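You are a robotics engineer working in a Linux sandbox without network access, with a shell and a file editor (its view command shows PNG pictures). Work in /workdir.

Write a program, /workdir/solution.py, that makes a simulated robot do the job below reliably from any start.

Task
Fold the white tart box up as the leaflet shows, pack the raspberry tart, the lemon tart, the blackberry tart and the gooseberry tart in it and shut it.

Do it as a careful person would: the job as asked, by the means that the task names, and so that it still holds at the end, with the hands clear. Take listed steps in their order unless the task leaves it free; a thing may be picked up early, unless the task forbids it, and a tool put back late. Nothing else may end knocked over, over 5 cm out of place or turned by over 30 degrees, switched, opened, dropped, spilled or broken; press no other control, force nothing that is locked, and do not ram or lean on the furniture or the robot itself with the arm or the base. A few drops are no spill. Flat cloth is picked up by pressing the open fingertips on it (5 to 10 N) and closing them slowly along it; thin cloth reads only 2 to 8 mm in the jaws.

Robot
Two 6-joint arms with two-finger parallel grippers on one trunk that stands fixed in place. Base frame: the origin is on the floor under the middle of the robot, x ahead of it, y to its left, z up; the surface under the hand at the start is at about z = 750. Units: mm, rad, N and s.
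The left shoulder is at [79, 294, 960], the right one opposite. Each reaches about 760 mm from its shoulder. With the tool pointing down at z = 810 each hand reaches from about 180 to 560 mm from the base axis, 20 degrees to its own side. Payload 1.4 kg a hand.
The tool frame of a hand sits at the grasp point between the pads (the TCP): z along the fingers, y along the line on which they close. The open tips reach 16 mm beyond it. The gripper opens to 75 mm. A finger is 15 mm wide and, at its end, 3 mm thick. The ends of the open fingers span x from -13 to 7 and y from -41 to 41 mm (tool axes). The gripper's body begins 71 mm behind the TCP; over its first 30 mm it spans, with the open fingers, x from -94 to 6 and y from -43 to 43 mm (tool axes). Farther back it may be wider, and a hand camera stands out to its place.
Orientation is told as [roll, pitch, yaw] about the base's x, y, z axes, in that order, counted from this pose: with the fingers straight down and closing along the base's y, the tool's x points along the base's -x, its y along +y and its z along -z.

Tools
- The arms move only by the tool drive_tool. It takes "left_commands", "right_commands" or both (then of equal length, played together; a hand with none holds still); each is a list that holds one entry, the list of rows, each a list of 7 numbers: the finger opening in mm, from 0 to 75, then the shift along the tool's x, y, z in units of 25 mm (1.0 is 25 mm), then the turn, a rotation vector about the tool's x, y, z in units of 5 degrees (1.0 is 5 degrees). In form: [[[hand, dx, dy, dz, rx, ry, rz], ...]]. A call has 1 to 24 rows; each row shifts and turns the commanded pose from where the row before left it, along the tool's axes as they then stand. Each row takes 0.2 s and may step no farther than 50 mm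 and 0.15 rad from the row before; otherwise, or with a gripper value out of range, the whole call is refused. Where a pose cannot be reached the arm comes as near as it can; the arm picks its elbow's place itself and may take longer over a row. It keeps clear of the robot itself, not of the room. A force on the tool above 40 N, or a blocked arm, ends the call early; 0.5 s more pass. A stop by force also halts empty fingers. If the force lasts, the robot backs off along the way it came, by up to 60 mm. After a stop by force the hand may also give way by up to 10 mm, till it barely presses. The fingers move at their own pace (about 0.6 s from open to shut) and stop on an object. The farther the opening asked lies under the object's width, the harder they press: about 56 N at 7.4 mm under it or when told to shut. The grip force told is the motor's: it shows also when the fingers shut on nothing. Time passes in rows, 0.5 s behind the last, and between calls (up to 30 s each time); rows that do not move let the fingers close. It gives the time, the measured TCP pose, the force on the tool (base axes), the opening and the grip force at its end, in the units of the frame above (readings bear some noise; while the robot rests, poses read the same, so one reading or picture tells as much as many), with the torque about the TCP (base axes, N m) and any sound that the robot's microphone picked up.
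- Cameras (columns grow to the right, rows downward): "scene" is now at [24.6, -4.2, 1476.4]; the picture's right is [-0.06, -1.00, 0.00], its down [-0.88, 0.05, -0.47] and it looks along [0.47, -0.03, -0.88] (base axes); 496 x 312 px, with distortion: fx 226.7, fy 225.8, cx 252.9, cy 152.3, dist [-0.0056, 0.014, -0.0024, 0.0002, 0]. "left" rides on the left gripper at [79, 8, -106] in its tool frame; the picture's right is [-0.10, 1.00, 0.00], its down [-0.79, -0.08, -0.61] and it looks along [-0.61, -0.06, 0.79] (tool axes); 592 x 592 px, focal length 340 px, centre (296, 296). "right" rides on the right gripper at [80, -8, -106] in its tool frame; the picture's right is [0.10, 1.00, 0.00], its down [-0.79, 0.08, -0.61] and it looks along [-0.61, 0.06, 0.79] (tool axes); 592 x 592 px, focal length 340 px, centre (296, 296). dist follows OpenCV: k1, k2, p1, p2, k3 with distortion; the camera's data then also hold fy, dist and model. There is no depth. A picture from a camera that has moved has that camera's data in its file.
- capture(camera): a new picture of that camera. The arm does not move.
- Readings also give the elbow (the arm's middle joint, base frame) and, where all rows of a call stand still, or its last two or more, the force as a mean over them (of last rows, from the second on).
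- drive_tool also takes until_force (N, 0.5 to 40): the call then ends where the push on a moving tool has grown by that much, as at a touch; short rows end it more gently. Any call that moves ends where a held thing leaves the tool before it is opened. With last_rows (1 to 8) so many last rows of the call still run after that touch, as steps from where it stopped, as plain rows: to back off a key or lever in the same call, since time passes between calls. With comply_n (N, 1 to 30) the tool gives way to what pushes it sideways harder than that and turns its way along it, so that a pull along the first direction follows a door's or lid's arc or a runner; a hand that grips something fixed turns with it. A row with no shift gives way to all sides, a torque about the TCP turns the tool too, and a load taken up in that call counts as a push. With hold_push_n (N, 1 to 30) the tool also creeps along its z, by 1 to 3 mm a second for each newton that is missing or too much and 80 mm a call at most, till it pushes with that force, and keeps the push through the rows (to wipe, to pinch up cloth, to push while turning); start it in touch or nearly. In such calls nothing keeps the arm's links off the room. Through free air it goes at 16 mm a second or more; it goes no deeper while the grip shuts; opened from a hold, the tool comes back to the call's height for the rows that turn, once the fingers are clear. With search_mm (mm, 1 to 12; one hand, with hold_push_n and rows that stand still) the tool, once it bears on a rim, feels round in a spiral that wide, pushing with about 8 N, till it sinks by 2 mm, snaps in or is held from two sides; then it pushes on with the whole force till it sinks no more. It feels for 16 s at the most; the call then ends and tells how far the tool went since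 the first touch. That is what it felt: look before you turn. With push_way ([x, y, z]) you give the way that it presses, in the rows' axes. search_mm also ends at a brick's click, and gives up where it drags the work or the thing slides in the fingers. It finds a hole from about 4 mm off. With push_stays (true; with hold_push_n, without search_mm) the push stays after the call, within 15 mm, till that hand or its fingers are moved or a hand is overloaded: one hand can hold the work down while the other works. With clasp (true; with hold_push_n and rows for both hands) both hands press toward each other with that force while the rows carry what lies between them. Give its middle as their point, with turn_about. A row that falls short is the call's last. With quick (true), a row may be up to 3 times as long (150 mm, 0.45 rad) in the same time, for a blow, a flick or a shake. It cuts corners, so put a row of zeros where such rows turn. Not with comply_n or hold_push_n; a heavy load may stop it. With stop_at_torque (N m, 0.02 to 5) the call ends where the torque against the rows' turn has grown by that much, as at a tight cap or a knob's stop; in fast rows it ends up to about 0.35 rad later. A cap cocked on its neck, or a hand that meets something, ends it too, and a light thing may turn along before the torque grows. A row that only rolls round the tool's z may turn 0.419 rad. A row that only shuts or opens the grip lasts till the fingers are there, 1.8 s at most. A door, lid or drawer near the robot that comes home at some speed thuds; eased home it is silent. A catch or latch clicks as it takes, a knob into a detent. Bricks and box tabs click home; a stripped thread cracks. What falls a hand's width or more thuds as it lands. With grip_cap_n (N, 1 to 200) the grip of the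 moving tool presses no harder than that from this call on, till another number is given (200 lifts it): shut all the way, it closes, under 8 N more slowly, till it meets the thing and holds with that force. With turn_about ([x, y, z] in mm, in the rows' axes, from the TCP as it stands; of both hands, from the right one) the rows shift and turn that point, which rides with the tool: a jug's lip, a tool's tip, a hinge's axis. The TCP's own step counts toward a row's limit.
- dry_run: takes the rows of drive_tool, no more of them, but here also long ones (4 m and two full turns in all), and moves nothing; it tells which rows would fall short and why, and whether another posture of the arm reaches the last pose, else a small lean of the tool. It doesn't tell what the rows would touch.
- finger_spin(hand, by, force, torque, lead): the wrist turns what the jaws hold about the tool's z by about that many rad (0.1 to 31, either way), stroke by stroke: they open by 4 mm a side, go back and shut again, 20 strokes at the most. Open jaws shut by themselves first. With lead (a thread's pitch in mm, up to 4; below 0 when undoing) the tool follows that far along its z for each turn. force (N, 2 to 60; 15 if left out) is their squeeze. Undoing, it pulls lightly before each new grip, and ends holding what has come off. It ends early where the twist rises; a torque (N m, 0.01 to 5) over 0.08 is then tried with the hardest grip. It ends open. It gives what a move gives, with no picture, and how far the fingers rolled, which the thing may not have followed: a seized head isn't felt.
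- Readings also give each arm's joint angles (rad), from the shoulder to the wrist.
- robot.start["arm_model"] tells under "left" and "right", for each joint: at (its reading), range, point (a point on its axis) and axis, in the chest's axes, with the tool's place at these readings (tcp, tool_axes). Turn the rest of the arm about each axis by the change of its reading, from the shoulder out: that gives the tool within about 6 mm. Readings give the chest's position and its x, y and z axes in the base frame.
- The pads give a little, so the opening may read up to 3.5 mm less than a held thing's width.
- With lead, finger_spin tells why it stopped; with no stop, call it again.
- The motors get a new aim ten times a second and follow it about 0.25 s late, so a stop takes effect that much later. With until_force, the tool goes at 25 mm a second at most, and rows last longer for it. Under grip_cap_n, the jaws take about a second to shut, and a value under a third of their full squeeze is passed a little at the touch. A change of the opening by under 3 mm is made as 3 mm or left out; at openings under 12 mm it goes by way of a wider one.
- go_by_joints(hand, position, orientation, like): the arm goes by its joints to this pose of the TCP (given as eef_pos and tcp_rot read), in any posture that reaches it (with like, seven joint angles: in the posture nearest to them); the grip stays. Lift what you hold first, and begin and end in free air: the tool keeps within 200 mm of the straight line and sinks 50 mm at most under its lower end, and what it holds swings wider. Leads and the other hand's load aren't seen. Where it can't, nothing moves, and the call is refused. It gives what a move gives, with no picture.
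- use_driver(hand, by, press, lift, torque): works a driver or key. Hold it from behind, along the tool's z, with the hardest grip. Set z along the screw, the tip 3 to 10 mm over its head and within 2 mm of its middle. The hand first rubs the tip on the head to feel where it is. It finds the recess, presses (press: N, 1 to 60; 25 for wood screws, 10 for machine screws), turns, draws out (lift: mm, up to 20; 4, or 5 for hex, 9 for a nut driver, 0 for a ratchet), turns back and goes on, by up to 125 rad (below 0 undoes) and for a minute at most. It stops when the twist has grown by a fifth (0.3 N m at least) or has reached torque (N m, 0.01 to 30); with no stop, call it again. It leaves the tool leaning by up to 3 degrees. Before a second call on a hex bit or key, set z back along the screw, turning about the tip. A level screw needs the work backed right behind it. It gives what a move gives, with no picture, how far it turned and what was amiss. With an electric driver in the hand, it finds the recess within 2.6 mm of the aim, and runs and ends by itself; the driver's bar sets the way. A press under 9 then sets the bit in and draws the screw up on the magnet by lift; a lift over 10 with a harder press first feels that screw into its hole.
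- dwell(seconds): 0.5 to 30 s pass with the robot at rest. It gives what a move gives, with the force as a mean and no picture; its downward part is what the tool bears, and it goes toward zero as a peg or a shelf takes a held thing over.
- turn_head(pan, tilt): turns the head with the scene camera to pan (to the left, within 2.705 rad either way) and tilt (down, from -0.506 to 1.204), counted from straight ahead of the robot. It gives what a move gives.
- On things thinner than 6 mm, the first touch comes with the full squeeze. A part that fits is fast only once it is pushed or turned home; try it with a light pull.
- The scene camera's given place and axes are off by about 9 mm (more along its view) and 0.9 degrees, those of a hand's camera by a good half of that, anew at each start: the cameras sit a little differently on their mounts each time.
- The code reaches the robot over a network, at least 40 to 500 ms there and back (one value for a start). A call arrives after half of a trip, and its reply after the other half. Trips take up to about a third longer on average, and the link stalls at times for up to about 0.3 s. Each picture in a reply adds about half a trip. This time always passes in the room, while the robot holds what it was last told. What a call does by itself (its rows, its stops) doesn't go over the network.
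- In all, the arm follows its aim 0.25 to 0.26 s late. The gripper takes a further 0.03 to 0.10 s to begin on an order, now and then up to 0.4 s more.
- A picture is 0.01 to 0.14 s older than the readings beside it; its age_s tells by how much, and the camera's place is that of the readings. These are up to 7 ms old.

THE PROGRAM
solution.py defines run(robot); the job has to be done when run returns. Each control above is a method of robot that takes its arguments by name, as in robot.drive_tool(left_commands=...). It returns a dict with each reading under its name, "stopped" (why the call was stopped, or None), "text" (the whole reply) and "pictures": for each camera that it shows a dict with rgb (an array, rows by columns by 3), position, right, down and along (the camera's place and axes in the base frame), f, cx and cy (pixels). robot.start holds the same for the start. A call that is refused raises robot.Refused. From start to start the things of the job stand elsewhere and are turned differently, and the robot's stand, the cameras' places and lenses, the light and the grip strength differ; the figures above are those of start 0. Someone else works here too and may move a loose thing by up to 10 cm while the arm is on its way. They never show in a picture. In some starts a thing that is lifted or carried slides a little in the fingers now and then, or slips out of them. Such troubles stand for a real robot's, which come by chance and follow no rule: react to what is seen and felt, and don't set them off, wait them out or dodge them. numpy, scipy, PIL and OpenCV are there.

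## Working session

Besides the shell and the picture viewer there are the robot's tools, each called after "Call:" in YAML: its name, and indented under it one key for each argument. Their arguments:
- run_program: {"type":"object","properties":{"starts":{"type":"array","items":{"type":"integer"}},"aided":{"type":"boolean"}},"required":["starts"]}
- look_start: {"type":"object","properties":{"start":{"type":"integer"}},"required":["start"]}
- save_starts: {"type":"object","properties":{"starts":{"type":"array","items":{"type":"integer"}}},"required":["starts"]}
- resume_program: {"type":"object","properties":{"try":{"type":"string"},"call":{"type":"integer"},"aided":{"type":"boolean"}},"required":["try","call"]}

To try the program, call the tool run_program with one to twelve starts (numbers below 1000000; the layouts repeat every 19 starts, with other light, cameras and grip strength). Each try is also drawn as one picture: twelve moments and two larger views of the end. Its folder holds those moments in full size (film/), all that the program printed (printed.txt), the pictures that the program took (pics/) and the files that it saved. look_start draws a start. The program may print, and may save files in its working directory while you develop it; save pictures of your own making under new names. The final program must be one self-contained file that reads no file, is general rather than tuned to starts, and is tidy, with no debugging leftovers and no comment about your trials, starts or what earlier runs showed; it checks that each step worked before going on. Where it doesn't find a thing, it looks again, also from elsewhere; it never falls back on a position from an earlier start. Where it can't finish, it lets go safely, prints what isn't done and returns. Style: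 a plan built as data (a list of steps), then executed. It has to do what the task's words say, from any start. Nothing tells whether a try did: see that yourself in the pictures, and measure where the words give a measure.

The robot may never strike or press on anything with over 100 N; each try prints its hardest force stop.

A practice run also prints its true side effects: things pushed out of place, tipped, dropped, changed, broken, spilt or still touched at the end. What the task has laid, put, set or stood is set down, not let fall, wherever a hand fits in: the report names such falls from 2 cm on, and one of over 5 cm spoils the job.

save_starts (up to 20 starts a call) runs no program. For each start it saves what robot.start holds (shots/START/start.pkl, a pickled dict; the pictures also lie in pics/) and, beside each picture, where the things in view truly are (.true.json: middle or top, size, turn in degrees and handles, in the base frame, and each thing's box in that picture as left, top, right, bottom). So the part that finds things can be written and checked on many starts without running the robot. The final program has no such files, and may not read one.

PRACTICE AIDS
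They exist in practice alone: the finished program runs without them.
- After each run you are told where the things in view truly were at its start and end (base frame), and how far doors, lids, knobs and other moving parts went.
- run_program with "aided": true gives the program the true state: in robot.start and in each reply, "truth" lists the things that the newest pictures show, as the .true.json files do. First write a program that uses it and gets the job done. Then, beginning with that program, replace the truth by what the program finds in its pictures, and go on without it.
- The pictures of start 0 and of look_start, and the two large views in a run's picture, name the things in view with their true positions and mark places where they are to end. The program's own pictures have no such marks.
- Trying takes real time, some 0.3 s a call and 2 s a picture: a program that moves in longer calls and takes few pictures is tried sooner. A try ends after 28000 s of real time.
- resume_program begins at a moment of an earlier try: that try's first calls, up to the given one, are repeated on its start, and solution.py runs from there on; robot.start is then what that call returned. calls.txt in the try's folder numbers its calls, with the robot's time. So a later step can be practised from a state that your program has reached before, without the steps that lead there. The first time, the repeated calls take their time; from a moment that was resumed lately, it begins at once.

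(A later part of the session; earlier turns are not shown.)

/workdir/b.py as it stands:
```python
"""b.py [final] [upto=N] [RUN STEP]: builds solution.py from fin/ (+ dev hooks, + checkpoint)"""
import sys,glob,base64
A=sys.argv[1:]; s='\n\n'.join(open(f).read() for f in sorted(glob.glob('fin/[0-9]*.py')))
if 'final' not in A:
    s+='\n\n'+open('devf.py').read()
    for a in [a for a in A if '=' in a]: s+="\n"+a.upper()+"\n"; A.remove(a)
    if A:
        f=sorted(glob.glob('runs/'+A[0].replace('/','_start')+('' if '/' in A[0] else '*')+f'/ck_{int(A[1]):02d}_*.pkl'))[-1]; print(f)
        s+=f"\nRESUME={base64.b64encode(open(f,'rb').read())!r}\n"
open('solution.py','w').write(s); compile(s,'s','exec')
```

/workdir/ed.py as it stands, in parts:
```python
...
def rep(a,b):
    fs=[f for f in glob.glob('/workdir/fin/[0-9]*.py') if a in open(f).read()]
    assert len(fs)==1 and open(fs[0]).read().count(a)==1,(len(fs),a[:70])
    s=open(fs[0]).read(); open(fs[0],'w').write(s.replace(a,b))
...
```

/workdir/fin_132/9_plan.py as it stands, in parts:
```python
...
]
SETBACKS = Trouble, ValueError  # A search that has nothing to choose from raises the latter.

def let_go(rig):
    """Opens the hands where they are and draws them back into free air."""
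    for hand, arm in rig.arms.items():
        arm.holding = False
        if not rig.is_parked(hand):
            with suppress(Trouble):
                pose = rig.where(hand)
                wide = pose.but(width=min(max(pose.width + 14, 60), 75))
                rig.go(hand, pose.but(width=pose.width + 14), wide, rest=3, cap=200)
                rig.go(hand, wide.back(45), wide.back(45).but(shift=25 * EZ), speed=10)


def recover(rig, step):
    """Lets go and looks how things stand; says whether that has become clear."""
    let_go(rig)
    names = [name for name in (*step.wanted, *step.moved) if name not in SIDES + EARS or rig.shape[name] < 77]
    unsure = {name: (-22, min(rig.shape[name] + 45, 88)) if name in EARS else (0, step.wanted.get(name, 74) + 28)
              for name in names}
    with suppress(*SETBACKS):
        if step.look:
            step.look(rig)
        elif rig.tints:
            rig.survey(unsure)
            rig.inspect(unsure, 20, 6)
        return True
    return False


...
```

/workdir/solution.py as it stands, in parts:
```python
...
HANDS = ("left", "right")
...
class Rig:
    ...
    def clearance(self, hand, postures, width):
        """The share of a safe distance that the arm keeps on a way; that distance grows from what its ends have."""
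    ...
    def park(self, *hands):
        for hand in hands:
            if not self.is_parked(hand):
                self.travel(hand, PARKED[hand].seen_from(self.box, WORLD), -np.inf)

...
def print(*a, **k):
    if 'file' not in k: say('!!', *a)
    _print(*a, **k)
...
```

```bash
cd /workdir && python3 b.py final && cp solution.py final_132.py && wc solution.py && (python3 -m pyflakes solution.py 2>&1 | head); grep -nE 'truth|open\(|pickle|DEV|debug|TODO|trial|start [0-9]' solution.py; awk 'length>120' solution.py | wc -l; sed -n 1,40p solution.py
python3 -c "print([(s,s%19) for s in (1007,1008,1010,1012,1014,1016,1018,1020,1022,1023,1025,1002)])"
```

```text
  2631  16541 135537 solution.py
python3.13: No module named pyflakes
1189:        """Bends a way that passes close to something, by trial, till it keeps clearer; gives it and its clearance."""
0
"""Folds the tart box as its leaflet shows, packs the four tarts in it and shuts the lid. Units: mm, N, s."""
import re
from collections import namedtuple
from contextlib import suppress
from copy import copy
from functools import cached_property
from itertools import product

import cv2
import numpy as np
from scipy.ndimage import binary_dilation, binary_opening, distance_transform_edt, label, map_coordinates
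from scipy.optimize import least_squares, linear_sum_assignment
from scipy.spatial.transform import Rotation

HANDS = ("left", "right")
OTHER = {"left": "right", "right": "left"}
TABLE = 750.0
CARD = 3.0
DOWN = np.diag([-1.0, 1.0, -1.0])
TIP = np.array([1.0, 0.0, 16.0])
CAMERA = np.array([79.0, 0.0, -122.0])
EX, EY, EZ = np.eye(3)


class Trouble(Exception):
    """Something has not gone as it should."""


# ---------------------------------------------------------------- poses and kinematics


def turn(vector):
    """The rotation matrix of a rotation vector."""
    x, y, z = vector
    angle = np.sqrt(x * x + y * y + z * z)
    if angle < 1e-9:
        return np.eye(3)
    k = np.array([[0, -z, y], [z, 0, -x], [-y, x, 0]]) / angle
    return np.eye(3) + np.sin(angle) * k + (1 - np.cos(angle)) * k @ k

[(1007, 0), (1008, 1), (1010, 3), (1012, 5), (1014, 7), (1016, 9), (1018, 11), (1020, 13), (1022, 15), (1023, 16), (1025, 18), (1002, 14)]
```

```bash
cd /workdir && cat > e136.py <<'EOF'
from ed import *
rep('''Bends a way that passes close to something, by trial, till it keeps clearer; gives it and its clearance.''','''Bends a way that passes close to something at random till it keeps clearer; gives it and its clearance.''')
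rep('''SETBACKS = Trouble, ValueError  # A search that has nothing to choose from raises the latter.''','''SETBACKS = Trouble, ValueError, IndexError  # A search that has nothing to choose from raises the latter two.''')
rep('''    with suppress(Trouble):
        rig.park(*HANDS)
''','''    with suppress(*SETBACKS):
        rig.park(*HANDS)
''')
EOF
python3 e136.py; tail -16 fin/9_plan.py; rm -rf fin_133; cp -r fin fin_133; python3 b.py final && cp solution.py final_133.py; awk 'length>120' solution.py | wc -l; md5sum solution.py
```

```text
        if all(rig.shape[name] >= least - 2 * attempt for name, least in step.wanted.items()):
            return True
    return False


def run(robot):
    rig = Rig(robot)
    for i, step in enumerate(PLAN):
        if not carry_out(rig, step):
            let_go(rig)
            print("Not done:", "; ".join(rest.name for rest in PLAN[i:]))
            break
    else:
        print("The box is folded, packed and shut.")
    with suppress(*SETBACKS):
        rig.park(*HANDS)
0
49e2b2e21ec14efdac45ff0e633f4929  solution.py
```

Call:
run_program:
  starts: [1007,1008,1010,1012,1014,1016,1018,1020,1022,1023,1025,1002]

```text
start 1007: the program ran to its end; ended at 1748 s after 572 calls; force stops 0; side effects: none; picture: runs/133_start1007/film.png
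truly, at the start (base frame, mm): white tart box middle [444.0, -156.0, 751.0], turned 166.0 degrees; raspberry tart middle [341.0, 183.0, 763.0], turned -32.0 degrees; white tart box inside top [444.0, -158.0, 753.0], turned 166.0 degrees; lemon tart middle [415.0, 138.0, 763.0], turned -32.0 degrees; blackberry tart middle [386.0, 256.0, 763.0], turned -32.0 degrees; gooseberry tart middle [460.0, 211.0, 763.0], turned -32.0 degrees; white tart box right side middle [336.0, -129.0, 751.0], turned to 0.0 degrees (shut 90.0, open 0.0); small baking sheet middle [401.0, 197.0, 755.0], turned -32.0 degrees; white tart box right front ear middle [365.0, -16.0, 751.0], turned to -0.0 degrees (shut 90.0, open 0.0); white tart box right back ear middle [309.0, -242.0, 751.0], turned to 0.0 degrees (shut 90.0, open 0.0); white tart box front wall middle [472.0, -44.0, 751.0], turned to -0.0 degrees (shut 90.0, open 0.0); white tart box back wall middle [416.0, -269.0, 751.0], turned to -0.0 degrees (shut 90.0, open 0.0); white tart box wall top middle [479.0, -17.0, 751.0], turned to -0.0 degrees (shut 90.0, open 0.0); white tart box inner wall middle [486.0, 10.0, 751.0], turned to 0.0 degrees (shut 90.0, open 0.0); white tart box right lid wing middle [290.0, -356.0, 751.0], turned to 0.0 degrees (shut 90.0, open 0.0); white tart box left side middle [552.0, -183.0, 751.0], turned to 0.0 degrees (shut 90.0, open 0.0)
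truly, at the end (base frame, mm): white tart box middle [397.0, -115.0, 751.0], turned 173.0 degrees; white tart box back wall middle [385.0, -207.0, 776.0], turned to 87.6 degrees (shut 90.0, open 0.0); small baking sheet middle [404.0, 200.0, 755.0], turned -33.0 degrees; white tart box right lid wing middle [317.0, -109.0, 778.0], turned to 97.6 degrees (shut 90.0, open 0.0); white tart box right side middle [312.0, -104.0, 776.0], turned to 91.4 degrees (shut 90.0, open 0.0); white tart box lid middle [396.0, -122.0, 797.0], turned to 94.6 degrees (shut 90.0, open 0.0); white tart box left side middle [482.0, -126.0, 776.0], turned to 90.6 degrees (shut 90.0, open 0.0); white tart box right front ear middle [352.0, -20.0, 775.0], turned to 89.6 degrees (shut 90.0, open 0.0); white tart box wall top middle [408.0, -27.0, 801.0], turned to 81.5 degrees (shut 90.0, open 0.0); white tart box lid flap middle [407.0, -36.0, 774.0], turned to 85.2 degrees (shut 90.0, open 0.0); white tart box inner wall middle [408.0, -31.0, 777.0], turned to 97.5 degrees (shut 90.0, open 0.0); white tart box front wall middle [409.0, -24.0, 776.0], turned to 89.5 degrees (shut 90.0, open 0.0)
truly, parts that move: white tart box right side turns from 90 (shut) to 0 (open) degrees: 0 at the start, 0 to 148.7 on the way, 91.4 at the end; white tart box right front ear turns from 90 (shut) to 0 (open) degrees: -0 at the start, -30 to 139 on the way, 89.6 at the end; white tart box right back ear turns from 90 (shut) to 0 (open) degrees: 0 at the start, -30.6 to 149.8 on the way, 89.5 at the end; white tart box front wall turns from 90 (shut) to 0 (open) degrees: -0 at the start, -2 to 90.6 on the way, 89.5 at the end; white tart box back wall turns from 90 (shut) to 0 (open) degrees: -0 at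 the start, -2.1 to 91.2 on the way, 87.6 at the end; white tart box wall top turns from 90 (shut) to 0 (open) degrees: -0 at the start, -0.1 to 116.2 on the way, 81.5 at the end; white tart box inner wall turns from 90 (shut) to 0 (open) degrees: 0 at the start, 0 to 110.4 on the way, 97.5 at the end; white tart box right lid wing turns from 90 (shut) to 0 (open) degrees: 0 at the start, 0 to 163.7 on the way, 97.6 at the end
pack the raspberry tart: stopped in row 5 (right hand): the held thing left the tool; the commanded pose is now the measured one
The box is folded, packed and shut.

start 1008: the program ran to its end; ended at 1666 s after 668 calls; force stops 1, the hardest at 40 N; side effects: none; picture: runs/133_start1008/film.png
truly, at the start (base frame, mm): white tart box middle [386.0, -235.0, 751.0], turned -152.0 degrees; raspberry tart middle [450.0, 44.0, 763.0], turned 65.0 degrees; white tart box inside top [387.0, -237.0, 753.0], turned -152.0 degrees; lemon tart middle [486.0, 122.0, 763.0], turned 65.0 degrees; blackberry tart middle [372.0, 80.0, 763.0], turned 65.0 degrees; gooseberry tart middle [408.0, 158.0, 763.0], turned 65.0 degrees; white tart box front wall middle [331.0, -133.0, 751.0], turned to -0.0 degrees (shut 90.0, open 0.0); white tart box wall top middle [318.0, -108.0, 751.0], turned to -0.0 degrees (shut 90.0, open 0.0); white tart box right side middle [288.0, -288.0, 751.0], turned to 0.0 degrees (shut 90.0, open 0.0); white tart box right front ear middle [233.0, -184.0, 751.0], turned to -0.0 degrees (shut 90.0, open 0.0); small baking sheet middle [429.0, 101.0, 755.0], turned 65.0 degrees; white tart box inner wall middle [305.0, -84.0, 751.0], turned to 0.0 degrees (shut 90.0, open 0.0); white tart box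 left side middle [484.0, -183.0, 751.0], turned to 0.0 degrees (shut 90.0, open 0.0); white tart box left front ear middle [429.0, -79.0, 751.0], turned to -0.0 degrees (shut 90.0, open 0.0); white tart box back wall middle [441.0, -338.0, 751.0], turned to -0.0 degrees (shut 90.0, open 0.0); white tart box right back ear middle [343.0, -390.0, 751.0], turned to 0.0 degrees (shut 90.0, open 0.0)
truly, at the end (base frame, mm): white tart box middle [372.0, -165.0, 751.0], turned 176.0 degrees; raspberry tart middle [405.0, -200.0, 762.0], turned 66.0 degrees; white tart box inside top [372.0, -167.0, 753.0], turned 176.0 degrees; lemon tart middle [343.0, -207.0, 762.0], turned 112.0 degrees; blackberry tart middle [408.0, -130.0, 762.0], turned 81.0 degrees; gooseberry tart middle [340.0, -131.0, 762.0], turned -8.0 degrees; white tart box right back ear middle [306.0, -249.0, 776.0], turned to 89.5 degrees (shut 90.0, open 0.0); white tart box back wall middle [365.0, -257.0, 776.0], turned to 87.5 degrees (shut 90.0, open 0.0); white tart box right lid wing middle [292.0, -163.0, 780.0], turned to 97.7 degrees (shut 90.0, open 0.0); white tart box right side middle [286.0, -158.0, 776.0], turned to 90.8 degrees (shut 90.0, open 0.0); white tart box left back ear middle [423.0, -258.0, 776.0], turned to 89.5 degrees (shut 90.0, open 0.0); white tart box lid middle [371.0, -172.0, 799.0], turned to 93.7 degrees (shut 90.0, open 0.0); white tart box left lid wing middle [450.0, -175.0, 780.0], turned to 99.2 degrees (shut 90.0, open 0.0); white tart box left side middle [458.0, -171.0, 776.0], turned to 90.8 degrees (shut 90.0, open 0.0); white tart box right front ear middle [322.0, -72.0, 776.0], turned to 89.6 degrees (shut 90.0, open 0.0); small baking sheet middle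 [429.0, 101.0, 755.0], turned 65.0 degrees
truly, parts that move: white tart box front wall turns from 90 (shut) to 0 (open) degrees: -0 at the start, -1.5 to 90.5 on the way, 89.5 at the end; white tart box wall top turns from 90 (shut) to 0 (open) degrees: -0 at the start, -0.2 to 103.2 on the way, 79.9 at the end; white tart box right side turns from 90 (shut) to 0 (open) degrees: 0 at the start, 0 to 148.1 on the way, 90.8 at the end; white tart box right front ear turns from 90 (shut) to 0 (open) degrees: -0 at the start, -27.8 to 138.7 on the way, 89.6 at the end; white tart box inner wall turns from 90 (shut) to 0 (open) degrees: 0 at the start, 0 to 110.5 on the way, 99.1 at the end; white tart box left side turns from 90 (shut) to 0 (open) degrees: 0 at the start, 0 to 149.5 on the way, 90.8 at the end; white tart box left front ear turns from 90 (shut) to 0 (open) degrees: -0 at the start, -33.4 to 140 on the way, 89.6 at the end; white tart box back wall turns from 90 (shut) to 0 (open) degrees: -0 at the start, -2.2 to 90.5 on the way, 87.5 at the end
stand one side up: stopped in row 3 (right hand): the force on the tool passed its limit at 40 N (the readings are from after the stop); the commanded pose is now the measured one
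pack the raspberry tart: the raspberry tart is not in the jaws
The box is folded, packed and shut.

start 1010: the program ran to its end; ended at 1571 s after 605 calls; force stops 1, the hardest at 40 N; side effects: none; picture: runs/133_start1010/film.png
truly, at the start (base frame, mm): white tart box middle [463.0, -73.0, 751.0], turned 161.0 degrees; raspberry tart middle [415.0, 320.0, 763.0], turned -170.0 degrees; white tart box inside top [463.0, -75.0, 753.0], turned 161.0 degrees; lemon tart middle [331.0, 304.0, 763.0], turned -170.0 degrees; blackberry tart middle [431.0, 235.0, 763.0], turned -170.0 degrees; gooseberry tart middle [346.0, 219.0, 763.0], turned -170.0 degrees; white tart box right side middle [359.0, -36.0, 751.0], turned to 0.0 degrees (shut 90.0, open 0.0); white tart box right back ear middle [320.0, -146.0, 751.0], turned to 0.0 degrees (shut 90.0, open 0.0); white tart box right front ear middle [398.0, 74.0, 751.0], turned to -0.0 degrees (shut 90.0, open 0.0); small baking sheet middle [381.0, 270.0, 755.0], turned -170.0 degrees; white tart box back wall middle [425.0, -183.0, 751.0], turned to -0.0 degrees (shut 90.0, open 0.0); white tart box right lid wing middle [291.0, -257.0, 751.0], turned to 0.0 degrees (shut 90.0, open 0.0); white tart box front wall middle [502.0, 36.0, 751.0], turned to -0.0 degrees (shut 90.0, open 0.0); white tart box lid middle [388.0, -288.0, 751.0], turned to 0.0 degrees (shut 90.0, open 0.0); white tart box wall top middle [511.0, 63.0, 751.0], turned to -0.0 degrees (shut 90.0, open 0.0); white tart box inner wall middle [521.0, 88.0, 751.0], turned to 0.0 degrees (shut 90.0, open 0.0)
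truly, at the end (base frame, mm): white tart box middle [432.0, -126.0, 751.0], turned -179.0 degrees; raspberry tart middle [461.0, -162.0, 762.0], turned -168.0 degrees; white tart box inside top [432.0, -128.0, 753.0], turned -179.0 degrees; lemon tart middle [400.0, -167.0, 762.0], turned -168.0 degrees; blackberry tart middle [461.0, -82.0, 762.0], turned -169.0 degrees; gooseberry tart middle [401.0, -93.0, 762.0], turned 160.0 degrees; small baking sheet middle [381.0, 270.0, 755.0], turned -170.0 degrees; white tart box right back ear middle [376.0, -216.0, 775.0], turned to 89.5 degrees (shut 90.0, open 0.0); white tart box back wall middle [434.0, -219.0, 776.0], turned to 87.6 degrees (shut 90.0, open 0.0); white tart box right lid wing middle [353.0, -132.0, 779.0], turned to 98.6 degrees (shut 90.0, open 0.0); white tart box right side middle [346.0, -128.0, 776.0], turned to 91.4 degrees (shut 90.0, open 0.0); white tart box left back ear middle [493.0, -213.0, 776.0], turned to 89.5 degrees (shut 90.0, open 0.0); white tart box lid middle [432.0, -133.0, 798.0], turned to 94.3 degrees (shut 90.0, open 0.0); white tart box left lid wing middle [511.0, -129.0, 779.0], turned to 98.8 degrees (shut 90.0, open 0.0); white tart box right front ear middle [373.0, -39.0, 775.0], turned to 89.6 degrees (shut 90.0, open 0.0); white tart box left side middle [518.0, -124.0, 776.0], turned to 90.8 degrees (shut 90.0, open 0.0)
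truly, parts that move: white tart box right side turns from 90 (shut) to 0 (open) degrees: 0 at the start, 0 to 147.8 on the way, 91.4 at the end; white tart box right back ear turns from 90 (shut) to 0 (open) degrees: 0 at the start, -27.8 to 148.3 on the way, 89.5 at the end; white tart box right front ear turns from 90 (shut) to 0 (open) degrees: -0 at the start, -27.8 to 138.9 on the way, 89.6 at the end; white tart box back wall turns from 90 (shut) to 0 (open) degrees: -0 at the start, -2.4 to 90.5 on the way, 87.6 at the end; white tart box right lid wing turns from 90 (shut) to 0 (open) degrees: 0 at the start, 0 to 166.2 on the way, 98.6 at the end; white tart box front wall turns from 90 (shut) to 0 (open) degrees: -0 at the start, -4.8 to 90.6 on the way, 89.5 at the end; white tart box lid turns from 90 (shut) to 0 (open) degrees: 0 at the start, -3.1 to 94.3 on the way, 94.3 at the end; white tart box wall top turns from 90 (shut) to 0 (open) degrees: -0 at the start, -0.1 to 114.1 on the way, 83.1 at the end
lock the inner wall: stopped in row 5 (right hand): the force on the tool passed its limit at 40 N (the readings are from after the stop); the commanded pose is now the measured one
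shut the lid: the lid does not lie level
shut the lid: the lid does not lie level
The box is folded, packed and shut.

start 1012: the program ran to its end; ended at 1751 s after 663 calls; force stops 0; side effects: none; picture: runs/133_start1012/film.png
truly, at the start (base frame, mm): white tart box middle [442.0, -164.0, 751.0], turned 163.0 degrees; raspberry tart middle [537.0, 98.0, 763.0], turned 66.0 degrees; white tart box inside top [442.0, -166.0, 753.0], turned 163.0 degrees; lemon tart middle [571.0, 177.0, 763.0], turned 66.0 degrees; blackberry tart middle [458.0, 132.0, 763.0], turned 66.0 degrees; gooseberry tart middle [492.0, 211.0, 763.0], turned 66.0 degrees; white tart box right side middle [336.0, -132.0, 751.0], turned to 0.0 degrees (shut 90.0, open 0.0); white tart box right back ear middle [302.0, -242.0, 751.0], turned to 0.0 degrees (shut 90.0, open 0.0); white tart box right front ear middle [371.0, -19.0, 751.0], turned to -0.0 degrees (shut 90.0, open 0.0); white tart box back wall middle [408.0, -275.0, 751.0], turned to -0.0 degrees (shut 90.0, open 0.0); small baking sheet middle [515.0, 155.0, 755.0], turned 66.0 degrees; white tart box front wall middle [477.0, -53.0, 751.0], turned to -0.0 degrees (shut 90.0, open 0.0); white tart box right lid wing middle [278.0, -355.0, 751.0], turned to 0.0 degrees (shut 90.0, open 0.0); white tart box wall top middle [485.0, -26.0, 751.0], turned to -0.0 degrees (shut 90.0, open 0.0); white tart box inner wall middle [493.0, 0.0, 751.0], turned to 0.0 degrees (shut 90.0, open 0.0); white tart box lid middle [375.0, -381.0, 751.0], turned to 0.0 degrees (shut 90.0, open 0.0)
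truly, at the end (base frame, mm): white tart box middle [429.0, -132.0, 751.0], turned 180.0 degrees; raspberry tart middle [466.0, -174.0, 762.0], turned 84.0 degrees; white tart box inside top [429.0, -134.0, 753.0], turned 180.0 degrees; lemon tart middle [400.0, -179.0, 762.0], turned 98.0 degrees; blackberry tart middle [460.0, -95.0, 762.0], turned 82.0 degrees; gooseberry tart middle [396.0, -99.0, 762.0], turned -24.0 degrees; white tart box right back ear middle [369.0, -220.0, 776.0], turned to 89.5 degrees (shut 90.0, open 0.0); white tart box back wall middle [428.0, -225.0, 776.0], turned to 87.5 degrees (shut 90.0, open 0.0); white tart box right lid wing middle [348.0, -136.0, 779.0], turned to 94.1 degrees (shut 90.0, open 0.0); white tart box right side middle [342.0, -132.0, 776.0], turned to 90.8 degrees (shut 90.0, open 0.0); white tart box left back ear middle [487.0, -221.0, 776.0], turned to 89.5 degrees (shut 90.0, open 0.0); white tart box lid middle [429.0, -139.0, 798.0], turned to 93.8 degrees (shut 90.0, open 0.0); white tart box left lid wing middle [508.0, -137.0, 779.0], turned to 97.1 degrees (shut 90.0, open 0.0); white tart box left side middle [515.0, -133.0, 776.0], turned to 90.3 degrees (shut 90.0, open 0.0); white tart box wall top middle [429.0, -44.0, 801.0], turned to 80.2 degrees (shut 90.0, open 0.0); white tart box lid flap middle [429.0, -52.0, 776.0], turned to 86.0 degrees (shut 90.0, open 0.0)
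truly, parts that move: white tart box right side turns from 90 (shut) to 0 (open) degrees: 0 at the start, 0 to 147.9 on the way, 90.8 at the end; white tart box right back ear turns from 90 (shut) to 0 (open) degrees: 0 at the start, -27.8 to 148.6 on the way, 89.5 at the end; white tart box right front ear turns from 90 (shut) to 0 (open) degrees: -0 at the start, -27.8 to 138.9 on the way, 89.6 at the end; white tart box back wall turns from 90 (shut) to 0 (open) degrees: -0 at the start, -2.1 to 90.5 on the way, 87.5 at the end; white tart box front wall turns from 90 (shut) to 0 (open) degrees: -0 at the start, -2.3 to 90.6 on the way, 89.5 at the end; white tart box right lid wing turns from 90 (shut) to 0 (open) degrees: 0 at the start, -0.9 to 158.3 on the way, 94.1 at the end; white tart box wall top turns from 90 (shut) to 0 (open) degrees: -0 at the start, -0.1 to 112.6 on the way, 80.2 at the end; white tart box inner wall turns from 90 (shut) to 0 (open) degrees: 0 at the start, 0 to 108.7 on the way, 98.8 at the end
stand one side up: the side wall does not stay up
The box is folded, packed and shut.

start 1014: the program ran to its end; ended at 1560 s after 600 calls; force stops 0; side effects: none; picture: runs/133_start1014/film.png
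truly, at the start (base frame, mm): white tart box middle [378.0, -173.0, 751.0], turned -153.0 degrees; raspberry tart middle [341.0, 102.0, 763.0], turned 66.0 degrees; white tart box inside top [379.0, -175.0, 753.0], turned -153.0 degrees; lemon tart middle [376.0, 181.0, 763.0], turned 66.0 degrees; blackberry tart middle [262.0, 137.0, 763.0], turned 66.0 degrees; gooseberry tart middle [297.0, 216.0, 763.0], turned 66.0 degrees; white tart box wall top middle [313.0, -45.0, 751.0], turned to -0.0 degrees (shut 90.0, open 0.0); white tart box inner wall middle [300.0, -20.0, 751.0], turned to 0.0 degrees (shut 90.0, open 0.0); small baking sheet middle [319.0, 159.0, 755.0], turned 66.0 degrees; white tart box front wall middle [325.0, -69.0, 751.0], turned to -0.0 degrees (shut 90.0, open 0.0); white tart box right front ear middle [226.0, -119.0, 751.0], turned to -0.0 degrees (shut 90.0, open 0.0); white tart box left front ear middle [424.0, -18.0, 751.0], turned to -0.0 degrees (shut 90.0, open 0.0); white tart box right side middle [279.0, -223.0, 751.0], turned to 0.0 degrees (shut 90.0, open 0.0); white tart box left side middle [477.0, -123.0, 751.0], turned to 0.0 degrees (shut 90.0, open 0.0); white tart box back wall middle [431.0, -277.0, 751.0], turned to -0.0 degrees (shut 90.0, open 0.0); white tart box right back ear middle [332.0, -327.0, 751.0], turned to 0.0 degrees (shut 90.0, open 0.0)
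truly, at the end (base frame, mm): white tart box middle [388.0, -112.0, 751.0], turned 179.0 degrees; raspberry tart middle [423.0, -153.0, 762.0], turned 67.0 degrees; white tart box inside top [388.0, -114.0, 753.0], turned 179.0 degrees; lemon tart middle [350.0, -151.0, 762.0], turned 53.0 degrees; blackberry tart middle [414.0, -80.0, 762.0], turned 82.0 degrees; gooseberry tart middle [352.0, -79.0, 762.0], turned -9.0 degrees; white tart box right back ear middle [327.0, -200.0, 776.0], turned to 89.5 degrees (shut 90.0, open 0.0); white tart box back wall middle [386.0, -205.0, 776.0], turned to 87.6 degrees (shut 90.0, open 0.0); small baking sheet middle [321.0, 160.0, 755.0], turned 67.0 degrees; white tart box right lid wing middle [308.0, -115.0, 778.0], turned to 98.2 degrees (shut 90.0, open 0.0); white tart box left back ear middle [445.0, -201.0, 776.0], turned to 89.4 degrees (shut 90.0, open 0.0); white tart box right side middle [301.0, -111.0, 776.0], turned to 90.1 degrees (shut 90.0, open 0.0); white tart box lid middle [388.0, -119.0, 797.0], turned to 94.6 degrees (shut 90.0, open 0.0); white tart box left lid wing middle [467.0, -118.0, 778.0], turned to 99.3 degrees (shut 90.0, open 0.0); white tart box left side middle [474.0, -113.0, 776.0], turned to 89.8 degrees (shut 90.0, open 0.0); white tart box right front ear middle [332.0, -23.0, 776.0], turned to 89.6 degrees (shut 90.0, open 0.0)
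truly, parts that move: white tart box wall top turns from 90 (shut) to 0 (open) degrees: -0 at the start, -0.2 to 98.4 on the way, 79.5 at the end; white tart box inner wall turns from 90 (shut) to 0 (open) degrees: 0 at the start, 0 to 110.4 on the way, 99.6 at the end; white tart box front wall turns from 90 (shut) to 0 (open) degrees: -0 at the start, -1 to 90.6 on the way, 89.5 at the end; white tart box right front ear turns from 90 (shut) to 0 (open) degrees: -0 at the start, -30.4 to 139.2 on the way, 89.6 at the end; white tart box left front ear turns from 90 (shut) to 0 (open) degrees: -0 at the start, -34.4 to 125.6 on the way, 89.6 at the end; white tart box right side turns from 90 (shut) to 0 (open) degrees: 0 at the start, 0 to 148.8 on the way, 90.1 at the end; white tart box left side turns from 90 (shut) to 0 (open) degrees: 0 at the start, 0 to 149.7 on the way, 89.8 at the end; white tart box back wall turns from 90 (shut) to 0 (open) degrees: -0 at the start, -2.2 to 90.5 on the way, 87.6 at the end
turn the four ears in: the box is not where it should be
pack the lemon tart: the lemon tart has moved
The box is folded, packed and shut.

start 1016: the program ran to its end; ended at 1517 s after 585 calls; force stops 0; side effects: none; picture: runs/133_start1016/film.png
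truly, at the start (base frame, mm): white tart box middle [456.0, -169.0, 751.0], turned -167.0 degrees; raspberry tart middle [505.0, 133.0, 763.0], turned 88.0 degrees; white tart box inside top [456.0, -171.0, 753.0], turned -167.0 degrees; lemon tart middle [508.0, 219.0, 763.0], turned 88.0 degrees; blackberry tart middle [419.0, 136.0, 763.0], turned 88.0 degrees; gooseberry tart middle [422.0, 222.0, 763.0], turned 88.0 degrees; white tart box right front ear middle [321.0, -80.0, 751.0], turned to -0.0 degrees (shut 90.0, open 0.0); white tart box right side middle [348.0, -195.0, 751.0], turned to 0.0 degrees (shut 90.0, open 0.0); white tart box front wall middle [429.0, -56.0, 751.0], turned to -0.0 degrees (shut 90.0, open 0.0); white tart box wall top middle [423.0, -29.0, 751.0], turned to -0.0 degrees (shut 90.0, open 0.0); white tart box inner wall middle [417.0, -2.0, 751.0], turned to 0.0 degrees (shut 90.0, open 0.0); white tart box right back ear middle [374.0, -307.0, 751.0], turned to 0.0 degrees (shut 90.0, open 0.0); small baking sheet middle [463.0, 177.0, 755.0], turned 88.0 degrees; white tart box left front ear middle [537.0, -29.0, 751.0], turned to -0.0 degrees (shut 90.0, open 0.0); white tart box back wall middle [482.0, -282.0, 751.0], turned to -0.0 degrees (shut 90.0, open 0.0); white tart box left side middle [564.0, -144.0, 751.0], turned to 0.0 degrees (shut 90.0, open 0.0)
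truly, at the end (base frame, mm): white tart box middle [356.0, -80.0, 751.0], turned -174.0 degrees; raspberry tart middle [397.0, -133.0, 762.0], turned 152.0 degrees; white tart box inside top [356.0, -81.0, 753.0], turned -174.0 degrees; lemon tart middle [326.0, -115.0, 762.0], turned 85.0 degrees; blackberry tart middle [384.0, -47.0, 762.0], turned 87.0 degrees; gooseberry tart middle [317.0, -54.0, 762.0], turned 103.0 degrees; white tart box right back ear middle [305.0, -173.0, 776.0], turned to 89.4 degrees (shut 90.0, open 0.0); white tart box back wall middle [364.0, -172.0, 776.0], turned to 87.6 degrees (shut 90.0, open 0.0); small baking sheet middle [463.0, 178.0, 755.0], turned 88.0 degrees; white tart box right lid wing middle [277.0, -92.0, 778.0], turned to 97.8 degrees (shut 90.0, open 0.0); white tart box left back ear middle [422.0, -162.0, 776.0], turned to 89.5 degrees (shut 90.0, open 0.0); white tart box right side middle [269.0, -88.0, 776.0], turned to 89.6 degrees (shut 90.0, open 0.0); white tart box lid middle [356.0, -87.0, 797.0], turned to 94.6 degrees (shut 90.0, open 0.0); white tart box wall top middle [347.0, 9.0, 801.0], turned to 79.9 degrees (shut 90.0, open 0.0); white tart box right front ear middle [290.0, 3.0, 776.0], turned to 89.6 degrees (shut 90.0, open 0.0); white tart box front wall middle [347.0, 12.0, 776.0], turned to 89.5 degrees (shut 90.0, open 0.0)
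truly, parts that move: white tart box right front ear turns from 90 (shut) to 0 (open) degrees: -0 at the start, -26.5 to 139.7 on the way, 89.6 at the end; white tart box right side turns from 90 (shut) to 0 (open) degrees: 0 at the start, 0 to 147.2 on the way, 89.6 at the end; white tart box front wall turns from 90 (shut) to 0 (open) degrees: -0 at the start, -0.4 to 90.5 on the way, 89.5 at the end; white tart box wall top turns from 90 (shut) to 0 (open) degrees: -0 at the start, -0.2 to 105.1 on the way, 79.9 at the end; white tart box inner wall turns from 90 (shut) to 0 (open) degrees: 0 at the start, 0 to 109 on the way, 99.1 at the end; white tart box right back ear turns from 90 (shut) to 0 (open) degrees: 0 at the start, -26.9 to 149.3 on the way, 89.4 at the end; white tart box left front ear turns from 90 (shut) to 0 (open) degrees: -0 at the start, -34.4 to 140.3 on the way, 89.6 at the end; white tart box back wall turns from 90 (shut) to 0 (open) degrees: -0 at the start, -2.2 to 90.5 on the way, 87.6 at the end
pack the raspberry tart: stopped in row 10 (left hand): the held thing left the tool; the commanded pose is now the measured one
The box is folded, packed and shut.

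start 1018: the program ran to its end; ended at 1556 s after 594 calls; force stops 1, the hardest at 40 N; side effects: none; picture: runs/133_start1018/film.png
truly, at the start (base frame, mm): white tart box middle [360.0, -307.0, 751.0], turned 162.0 degrees; raspberry tart middle [509.0, 110.0, 763.0], turned -177.0 degrees; white tart box inside top [360.0, -309.0, 753.0], turned 162.0 degrees; lemon tart middle [423.0, 105.0, 763.0], turned -177.0 degrees; blackberry tart middle [513.0, 24.0, 763.0], turned -177.0 degrees; gooseberry tart middle [427.0, 19.0, 763.0], turned -177.0 degrees; white tart box front wall middle [396.0, -196.0, 751.0], turned to -0.0 degrees (shut 90.0, open 0.0); white tart box right front ear middle [291.0, -161.0, 751.0], turned to -0.0 degrees (shut 90.0, open 0.0); white tart box wall top middle [404.0, -170.0, 751.0], turned to -0.0 degrees (shut 90.0, open 0.0); white tart box right side middle [255.0, -273.0, 751.0], turned to 0.0 degrees (shut 90.0, open 0.0); white tart box inner wall middle [413.0, -144.0, 751.0], turned to 0.0 degrees (shut 90.0, open 0.0); small baking sheet middle [468.0, 65.0, 755.0], turned -177.0 degrees; white tart box left front ear middle [502.0, -229.0, 751.0], turned to -0.0 degrees (shut 90.0, open 0.0); white tart box left side middle [466.0, -341.0, 751.0], turned to 0.0 degrees (shut 90.0, open 0.0); white tart box right back ear middle [220.0, -383.0, 751.0], turned to 0.0 degrees (shut 90.0, open 0.0); white tart box back wall middle [325.0, -418.0, 751.0], turned to -0.0 degrees (shut 90.0, open 0.0)
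truly, at the end (base frame, mm): white tart box middle [444.0, -162.0, 751.0], turned 172.0 degrees; raspberry tart middle [477.0, -197.0, 762.0], turned -162.0 degrees; white tart box inside top [444.0, -163.0, 753.0], turned 172.0 degrees; lemon tart middle [412.0, -193.0, 762.0], turned -147.0 degrees; white tart box right back ear middle [373.0, -240.0, 775.0], turned to 89.5 degrees (shut 90.0, open 0.0); white tart box back wall middle [431.0, -253.0, 776.0], turned to 87.6 degrees (shut 90.0, open 0.0); white tart box right lid wing middle [365.0, -154.0, 778.0], turned to 96.3 degrees (shut 90.0, open 0.0); white tart box right side middle [359.0, -149.0, 776.0], turned to 91.3 degrees (shut 90.0, open 0.0); white tart box left back ear middle [489.0, -258.0, 775.0], turned to 89.5 degrees (shut 90.0, open 0.0); white tart box lid middle [443.0, -169.0, 798.0], turned to 94.3 degrees (shut 90.0, open 0.0); white tart box left lid wing middle [522.0, -178.0, 779.0], turned to 98.9 degrees (shut 90.0, open 0.0); white tart box left side middle [529.0, -174.0, 776.0], turned to 91.5 degrees (shut 90.0, open 0.0); white tart box wall top middle [457.0, -74.0, 801.0], turned to 80.2 degrees (shut 90.0, open 0.0); white tart box lid flap middle [456.0, -82.0, 775.0], turned to 85.5 degrees (shut 90.0, open 0.0); white tart box inner wall middle [457.0, -78.0, 778.0], turned to 98.8 degrees (shut 90.0, open 0.0); white tart box front wall middle [458.0, -71.0, 776.0], turned to 89.5 degrees (shut 90.0, open 0.0)
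truly, parts that move: white tart box front wall turns from 90 (shut) to 0 (open) degrees: -0 at the start, -1.7 to 90.6 on the way, 89.5 at the end; white tart box right front ear turns from 90 (shut) to 0 (open) degrees: -0 at the start, -27.8 to 138.9 on the way, 89.6 at the end; white tart box wall top turns from 90 (shut) to 0 (open) degrees: -0 at the start, -0.2 to 115.2 on the way, 80.2 at the end; white tart box right side turns from 90 (shut) to 0 (open) degrees: 0 at the start, 0 to 148.1 on the way, 91.3 at the end; white tart box inner wall turns from 90 (shut) to 0 (open) degrees: 0 at the start, 0 to 108.2 on the way, 98.8 at the end; white tart box left front ear turns from 90 (shut) to 0 (open) degrees: -0 at the start, -34.1 to 140.3 on the way, 89.6 at the end; white tart box left side turns from 90 (shut) to 0 (open) degrees: 0 at the start, 0 to 149.6 on the way, 91.5 at the end; white tart box right back ear turns from 90 (shut) to 0 (open) degrees: 0 at the start, -28 to 148.6 on the way, 89.5 at the end
stand the other side up: stopped in row 1 (right hand): the force on the tool passed its limit at 40 N (the readings are from after the stop); the commanded pose is now the measured one
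pack the lemon tart: the lemon tart has moved
The box is folded, packed and shut.

start 1020: the program ran to its end; ended at 1556 s after 596 calls; force stops 0; side effects: none; picture: runs/133_start1020/film.png
truly, at the start (base frame, mm): white tart box middle [407.0, -90.0, 751.0], turned -174.0 degrees; raspberry tart middle [389.0, 283.0, 763.0], turned -57.0 degrees; white tart box inside top [407.0, -92.0, 753.0], turned -174.0 degrees; lemon tart middle [436.0, 210.0, 763.0], turned -57.0 degrees; blackberry tart middle [462.0, 329.0, 763.0], turned -57.0 degrees; gooseberry tart middle [508.0, 256.0, 763.0], turned -57.0 degrees; small baking sheet middle [449.0, 270.0, 755.0], turned -57.0 degrees; white tart box right side middle [296.0, -101.0, 751.0], turned to 0.0 degrees (shut 90.0, open 0.0); white tart box right front ear middle [285.0, 16.0, 751.0], turned to -0.0 degrees (shut 90.0, open 0.0); white tart box inner wall middle [390.0, 81.0, 751.0], turned to 0.0 degrees (shut 90.0, open 0.0); white tart box front wall middle [396.0, 26.0, 751.0], turned to -0.0 degrees (shut 90.0, open 0.0); white tart box wall top middle [393.0, 53.0, 751.0], turned to -0.0 degrees (shut 90.0, open 0.0); white tart box right back ear middle [308.0, -216.0, 751.0], turned to 0.0 degrees (shut 90.0, open 0.0); white tart box back wall middle [418.0, -206.0, 751.0], turned to -0.0 degrees (shut 90.0, open 0.0); white tart box left front ear middle [506.0, 38.0, 751.0], turned to -0.0 degrees (shut 90.0, open 0.0); white tart box left side middle [518.0, -79.0, 751.0], turned to 0.0 degrees (shut 90.0, open 0.0)
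truly, at the end (base frame, mm): white tart box middle [371.0, -124.0, 751.0], turned -174.0 degrees; raspberry tart middle [403.0, -153.0, 762.0], turned -118.0 degrees; white tart box inside top [371.0, -125.0, 753.0], turned -174.0 degrees; lemon tart middle [342.0, -163.0, 762.0], turned -43.0 degrees; blackberry tart middle [397.0, -98.0, 762.0], turned -57.0 degrees; gooseberry tart middle [334.0, -96.0, 762.0], turned -88.0 degrees; white tart box right back ear middle [322.0, -218.0, 775.0], turned to 89.5 degrees (shut 90.0, open 0.0); white tart box back wall middle [381.0, -216.0, 776.0], turned to 87.6 degrees (shut 90.0, open 0.0); small baking sheet middle [449.0, 270.0, 755.0], turned -57.0 degrees; white tart box right lid wing middle [292.0, -137.0, 778.0], turned to 97.1 degrees (shut 90.0, open 0.0); white tart box right side middle [285.0, -133.0, 776.0], turned to 91.0 degrees (shut 90.0, open 0.0); white tart box left back ear middle [439.0, -205.0, 776.0], turned to 89.5 degrees (shut 90.0, open 0.0); white tart box lid middle [371.0, -131.0, 797.0], turned to 94.6 degrees (shut 90.0, open 0.0); white tart box left lid wing middle [450.0, -119.0, 778.0], turned to 98.8 degrees (shut 90.0, open 0.0); white tart box left side middle [456.0, -114.0, 776.0], turned to 90.8 degrees (shut 90.0, open 0.0); white tart box right front ear middle [304.0, -42.0, 776.0], turned to 89.6 degrees (shut 90.0, open 0.0)
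truly, parts that move: white tart box right side turns from 90 (shut) to 0 (open) degrees: 0 at the start, 0 to 147.4 on the way, 91 at the end; white tart box right front ear turns from 90 (shut) to 0 (open) degrees: -0 at the start, -26.9 to 139 on the way, 89.6 at the end; white tart box inner wall turns from 90 (shut) to 0 (open) degrees: 0 at the start, 0 to 110.4 on the way, 99.3 at the end; white tart box front wall turns from 90 (shut) to 0 (open) degrees: -0 at the start, -3.1 to 90.5 on the way, 89.5 at the end; white tart box wall top turns from 90 (shut) to 0 (open) degrees: -0 at the start, -0.3 to 105.3 on the way, 79.8 at the end; white tart box right back ear turns from 90 (shut) to 0 (open) degrees: 0 at the start, -27.4 to 148.6 on the way, 89.5 at the end; white tart box back wall turns from 90 (shut) to 0 (open) degrees: -0 at the start, -3.4 to 90.7 on the way, 87.6 at the end; white tart box left front ear turns from 90 (shut) to 0 (open) degrees: -0 at the start, -43.7 to 140.8 on the way, 89.6 at the end
fold the flap in: the box is not where it should be
The box is folded, packed and shut.

start 1022: the program ran to its end; ended at 1687 s after 571 calls; force stops 0; side effects: none; picture: runs/133_start1022/film.png
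truly, at the start (base frame, mm): white tart box middle [446.0, -288.0, 751.0], turned -176.0 degrees; raspberry tart middle [290.0, 58.0, 763.0], turned -29.0 degrees; white tart box inside top [446.0, -290.0, 753.0], turned -176.0 degrees; lemon tart middle [365.0, 16.0, 763.0], turned -29.0 degrees; blackberry tart middle [331.0, 133.0, 763.0], turned -29.0 degrees; gooseberry tart middle [406.0, 92.0, 763.0], turned -29.0 degrees; white tart box right front ear middle [326.0, -180.0, 751.0], turned to -0.0 degrees (shut 90.0, open 0.0); white tart box right side middle [335.0, -297.0, 751.0], turned to 0.0 degrees (shut 90.0, open 0.0); white tart box front wall middle [437.0, -173.0, 751.0], turned to -0.0 degrees (shut 90.0, open 0.0); white tart box wall top middle [435.0, -145.0, 751.0], turned to -0.0 degrees (shut 90.0, open 0.0); white tart box inner wall middle [433.0, -117.0, 751.0], turned to 0.0 degrees (shut 90.0, open 0.0); white tart box right back ear middle [344.0, -412.0, 751.0], turned to 0.0 degrees (shut 90.0, open 0.0); white tart box back wall middle [455.0, -404.0, 751.0], turned to -0.0 degrees (shut 90.0, open 0.0); white tart box left front ear middle [548.0, -163.0, 751.0], turned to -0.0 degrees (shut 90.0, open 0.0); white tart box left side middle [557.0, -280.0, 751.0], turned to 0.0 degrees (shut 90.0, open 0.0); white tart box left back ear middle [565.0, -396.0, 751.0], turned to 0.0 degrees (shut 90.0, open 0.0)
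truly, at the end (base frame, mm): white tart box middle [423.0, -175.0, 751.0], turned 170.0 degrees; white tart box inside top [423.0, -176.0, 753.0], turned 170.0 degrees; white tart box right back ear middle [350.0, -251.0, 775.0], turned to 89.5 degrees (shut 90.0, open 0.0); white tart box back wall middle [406.0, -266.0, 776.0], turned to 87.6 degrees (shut 90.0, open 0.0); white tart box right lid wing middle [344.0, -164.0, 779.0], turned to 98.0 degrees (shut 90.0, open 0.0); white tart box right side middle [339.0, -159.0, 776.0], turned to 91.5 degrees (shut 90.0, open 0.0); white tart box left back ear middle [465.0, -272.0, 776.0], turned to 89.4 degrees (shut 90.0, open 0.0); white tart box lid middle [422.0, -182.0, 798.0], turned to 93.8 degrees (shut 90.0, open 0.0); white tart box left lid wing middle [500.0, -193.0, 779.0], turned to 98.7 degrees (shut 90.0, open 0.0); white tart box left side middle [508.0, -190.0, 776.0], turned to 89.8 degrees (shut 90.0, open 0.0); white tart box wall top middle [439.0, -88.0, 801.0], turned to 81.0 degrees (shut 90.0, open 0.0); white tart box lid flap middle [438.0, -96.0, 776.0], turned to 85.9 degrees (shut 90.0, open 0.0); small baking sheet middle [348.0, 75.0, 755.0], turned -29.0 degrees; white tart box inner wall middle [439.0, -91.0, 777.0], turned to 98.0 degrees (shut 90.0, open 0.0); white tart box front wall middle [440.0, -84.0, 776.0], turned to 89.5 degrees (shut 90.0, open 0.0); white tart box left front ear middle [496.0, -98.0, 776.0], turned to 89.6 degrees (shut 90.0, open 0.0)
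truly, parts that move: white tart box right front ear turns from 90 (shut) to 0 (open) degrees: -0 at the start, -28.1 to 139.5 on the way, 89.6 at the end; white tart box right side turns from 90 (shut) to 0 (open) degrees: 0 at the start, 0 to 148.3 on the way, 91.5 at the end; white tart box front wall turns from 90 (shut) to 0 (open) degrees: -0 at the start, -2.2 to 90.6 on the way, 89.5 at the end; white tart box wall top turns from 90 (shut) to 0 (open) degrees: -0 at the start, -0.2 to 114.5 on the way, 81 at the end; white tart box inner wall turns from 90 (shut) to 0 (open) degrees: 0 at the start, 0 to 108.5 on the way, 98 at the end; white tart box right back ear turns from 90 (shut) to 0 (open) degrees: 0 at the start, -28.7 to 148.8 on the way, 89.5 at the end; white tart box back wall turns from 90 (shut) to 0 (open) degrees: -0 at the start, -2.1 to 90.6 on the way, 87.6 at the end; white tart box left front ear turns from 90 (shut) to 0 (open) degrees: -0 at the start, -39.1 to 140.3 on the way, 89.6 at the end
fold the flap in: the box is not where it should be
fold the flap in: the box is not where it should be
The box is folded, packed and shut.

start 1023: the program ran to its end; ended at 1643 s after 641 calls; force stops 1, the hardest at 40 N; side effects: none; picture: runs/133_start1023/film.png
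truly, at the start (base frame, mm): white tart box middle [296.0, -219.0, 751.0], turned 164.0 degrees; raspberry tart middle [491.0, 167.0, 763.0], turned -167.0 degrees; white tart box inside top [296.0, -220.0, 753.0], turned 164.0 degrees; lemon tart middle [407.0, 148.0, 763.0], turned -167.0 degrees; blackberry tart middle [511.0, 84.0, 763.0], turned -167.0 degrees; gooseberry tart middle [427.0, 64.0, 763.0], turned -167.0 degrees; small baking sheet middle [459.0, 116.0, 755.0], turned -167.0 degrees; white tart box right front ear middle [221.0, -76.0, 751.0], turned to -0.0 degrees (shut 90.0, open 0.0); white tart box front wall middle [327.0, -107.0, 751.0], turned to -0.0 degrees (shut 90.0, open 0.0); white tart box wall top middle [335.0, -80.0, 751.0], turned to -0.0 degrees (shut 90.0, open 0.0); white tart box inner wall middle [342.0, -53.0, 751.0], turned to 0.0 degrees (shut 90.0, open 0.0); white tart box right side middle [189.0, -189.0, 751.0], turned to 0.0 degrees (shut 90.0, open 0.0); white tart box left front ear middle [435.0, -135.0, 751.0], turned to -0.0 degrees (shut 90.0, open 0.0); white tart box left side middle [403.0, -248.0, 751.0], turned to 0.0 degrees (shut 90.0, open 0.0); white tart box right back ear middle [158.0, -301.0, 751.0], turned to 0.0 degrees (shut 90.0, open 0.0); white tart box back wall middle [265.0, -331.0, 751.0], turned to -0.0 degrees (shut 90.0, open 0.0)
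truly, at the end (base frame, mm): white tart box middle [368.0, -156.0, 751.0], turned -172.0 degrees; white tart box right back ear middle [323.0, -251.0, 775.0], turned to 89.5 degrees (shut 90.0, open 0.0); white tart box back wall middle [381.0, -247.0, 776.0], turned to 87.5 degrees (shut 90.0, open 0.0); white tart box right lid wing middle [290.0, -171.0, 779.0], turned to 97.3 degrees (shut 90.0, open 0.0); white tart box right side middle [283.0, -168.0, 776.0], turned to 91.1 degrees (shut 90.0, open 0.0); white tart box lid middle [369.0, -163.0, 799.0], turned to 93.7 degrees (shut 90.0, open 0.0); white tart box right front ear middle [300.0, -76.0, 775.0], turned to 89.6 degrees (shut 90.0, open 0.0); white tart box left side middle [454.0, -143.0, 776.0], turned to 91.1 degrees (shut 90.0, open 0.0); white tart box wall top middle [356.0, -68.0, 801.0], turned to 79.7 degrees (shut 90.0, open 0.0); white tart box lid flap middle [357.0, -76.0, 776.0], turned to 86.0 degrees (shut 90.0, open 0.0); white tart box inner wall middle [356.0, -72.0, 778.0], turned to 99.4 degrees (shut 90.0, open 0.0); white tart box front wall middle [355.0, -65.0, 776.0], turned to 89.5 degrees (shut 90.0, open 0.0); small baking sheet middle [459.0, 116.0, 755.0], turned -167.0 degrees
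truly, parts that move: white tart box right front ear turns from 90 (shut) to 0 (open) degrees: -0 at the start, -27.8 to 138.6 on the way, 89.6 at the end; white tart box front wall turns from 90 (shut) to 0 (open) degrees: -0 at the start, -1.1 to 90.5 on the way, 89.5 at the end; white tart box wall top turns from 90 (shut) to 0 (open) degrees: -0 at the start, -0.2 to 106.9 on the way, 79.7 at the end; white tart box inner wall turns from 90 (shut) to 0 (open) degrees: 0 at the start, 0 to 111.1 on the way, 99.4 at the end; white tart box right side turns from 90 (shut) to 0 (open) degrees: 0 at the start, 0 to 148.1 on the way, 91.1 at the end; white tart box left front ear turns from 90 (shut) to 0 (open) degrees: -0 at the start, -37 to 139 on the way, 89.6 at the end; white tart box left side turns from 90 (shut) to 0 (open) degrees: 0 at the start, 0 to 150.3 on the way, 91.1 at the end; white tart box right back ear turns from 90 (shut) to 0 (open) degrees: 0 at the start, -27.9 to 148.7 on the way, 89.5 at the end
stand the other side up: stopped in row 1 (right hand): the force on the tool passed its limit at 40 N (the readings are from after the stop); the commanded pose is now the measured one
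fold the flap in: the box is not where it should be
pack the raspberry tart: the raspberry tart has moved
The box is folded, packed and shut.

start 1025: the program ran to its end; ended at 1666 s after 669 calls; force stops 0; side effects: none; picture: runs/133_start1025/film.png
truly, at the start (base frame, mm): white tart box middle [332.0, -243.0, 751.0], turned 168.0 degrees; raspberry tart middle [230.0, 67.0, 763.0], turned -16.0 degrees; white tart box inside top [332.0, -245.0, 753.0], turned 168.0 degrees; lemon tart middle [313.0, 44.0, 763.0], turned -16.0 degrees; blackberry tart middle [253.0, 150.0, 763.0], turned -16.0 degrees; gooseberry tart middle [336.0, 127.0, 763.0], turned -16.0 degrees; small baking sheet middle [283.0, 97.0, 755.0], turned -16.0 degrees; white tart box right front ear middle [248.0, -105.0, 751.0], turned to -0.0 degrees (shut 90.0, open 0.0); white tart box inner wall middle [367.0, -75.0, 751.0], turned to 0.0 degrees (shut 90.0, open 0.0); white tart box wall top middle [362.0, -102.0, 751.0], turned to -0.0 degrees (shut 90.0, open 0.0); white tart box front wall middle [356.0, -129.0, 751.0], turned to -0.0 degrees (shut 90.0, open 0.0); white tart box right side middle [224.0, -220.0, 751.0], turned to 0.0 degrees (shut 90.0, open 0.0); white tart box left front ear middle [465.0, -151.0, 751.0], turned to -0.0 degrees (shut 90.0, open 0.0); white tart box left side middle [441.0, -266.0, 751.0], turned to 0.0 degrees (shut 90.0, open 0.0); white tart box right back ear middle [200.0, -334.0, 751.0], turned to 0.0 degrees (shut 90.0, open 0.0); white tart box back wall middle [309.0, -357.0, 751.0], turned to -0.0 degrees (shut 90.0, open 0.0)
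truly, at the end (base frame, mm): white tart box middle [397.0, -146.0, 751.0], turned 179.0 degrees; raspberry tart middle [429.0, -185.0, 762.0], turned -49.0 degrees; white tart box inside top [397.0, -147.0, 753.0], turned 179.0 degrees; lemon tart middle [367.0, -178.0, 762.0], turned -7.0 degrees; blackberry tart middle [435.0, -115.0, 762.0], turned 9.0 degrees; white tart box right back ear middle [336.0, -233.0, 776.0], turned to 89.5 degrees (shut 90.0, open 0.0); white tart box back wall middle [395.0, -238.0, 776.0], turned to 87.5 degrees (shut 90.0, open 0.0); white tart box right lid wing middle [317.0, -148.0, 780.0], turned to 96.4 degrees (shut 90.0, open 0.0); white tart box right side middle [310.0, -144.0, 776.0], turned to 89.4 degrees (shut 90.0, open 0.0); white tart box left back ear middle [454.0, -235.0, 775.0], turned to 89.5 degrees (shut 90.0, open 0.0); white tart box lid middle [397.0, -153.0, 799.0], turned to 93.4 degrees (shut 90.0, open 0.0); small baking sheet middle [283.0, 97.0, 755.0], turned -16.0 degrees; white tart box left lid wing middle [476.0, -152.0, 780.0], turned to 99.2 degrees (shut 90.0, open 0.0); white tart box left side middle [483.0, -148.0, 776.0], turned to 91.5 degrees (shut 90.0, open 0.0); white tart box wall top middle [399.0, -57.0, 801.0], turned to 80.5 degrees (shut 90.0, open 0.0); white tart box lid flap middle [399.0, -66.0, 777.0], turned to 86.3 degrees (shut 90.0, open 0.0)
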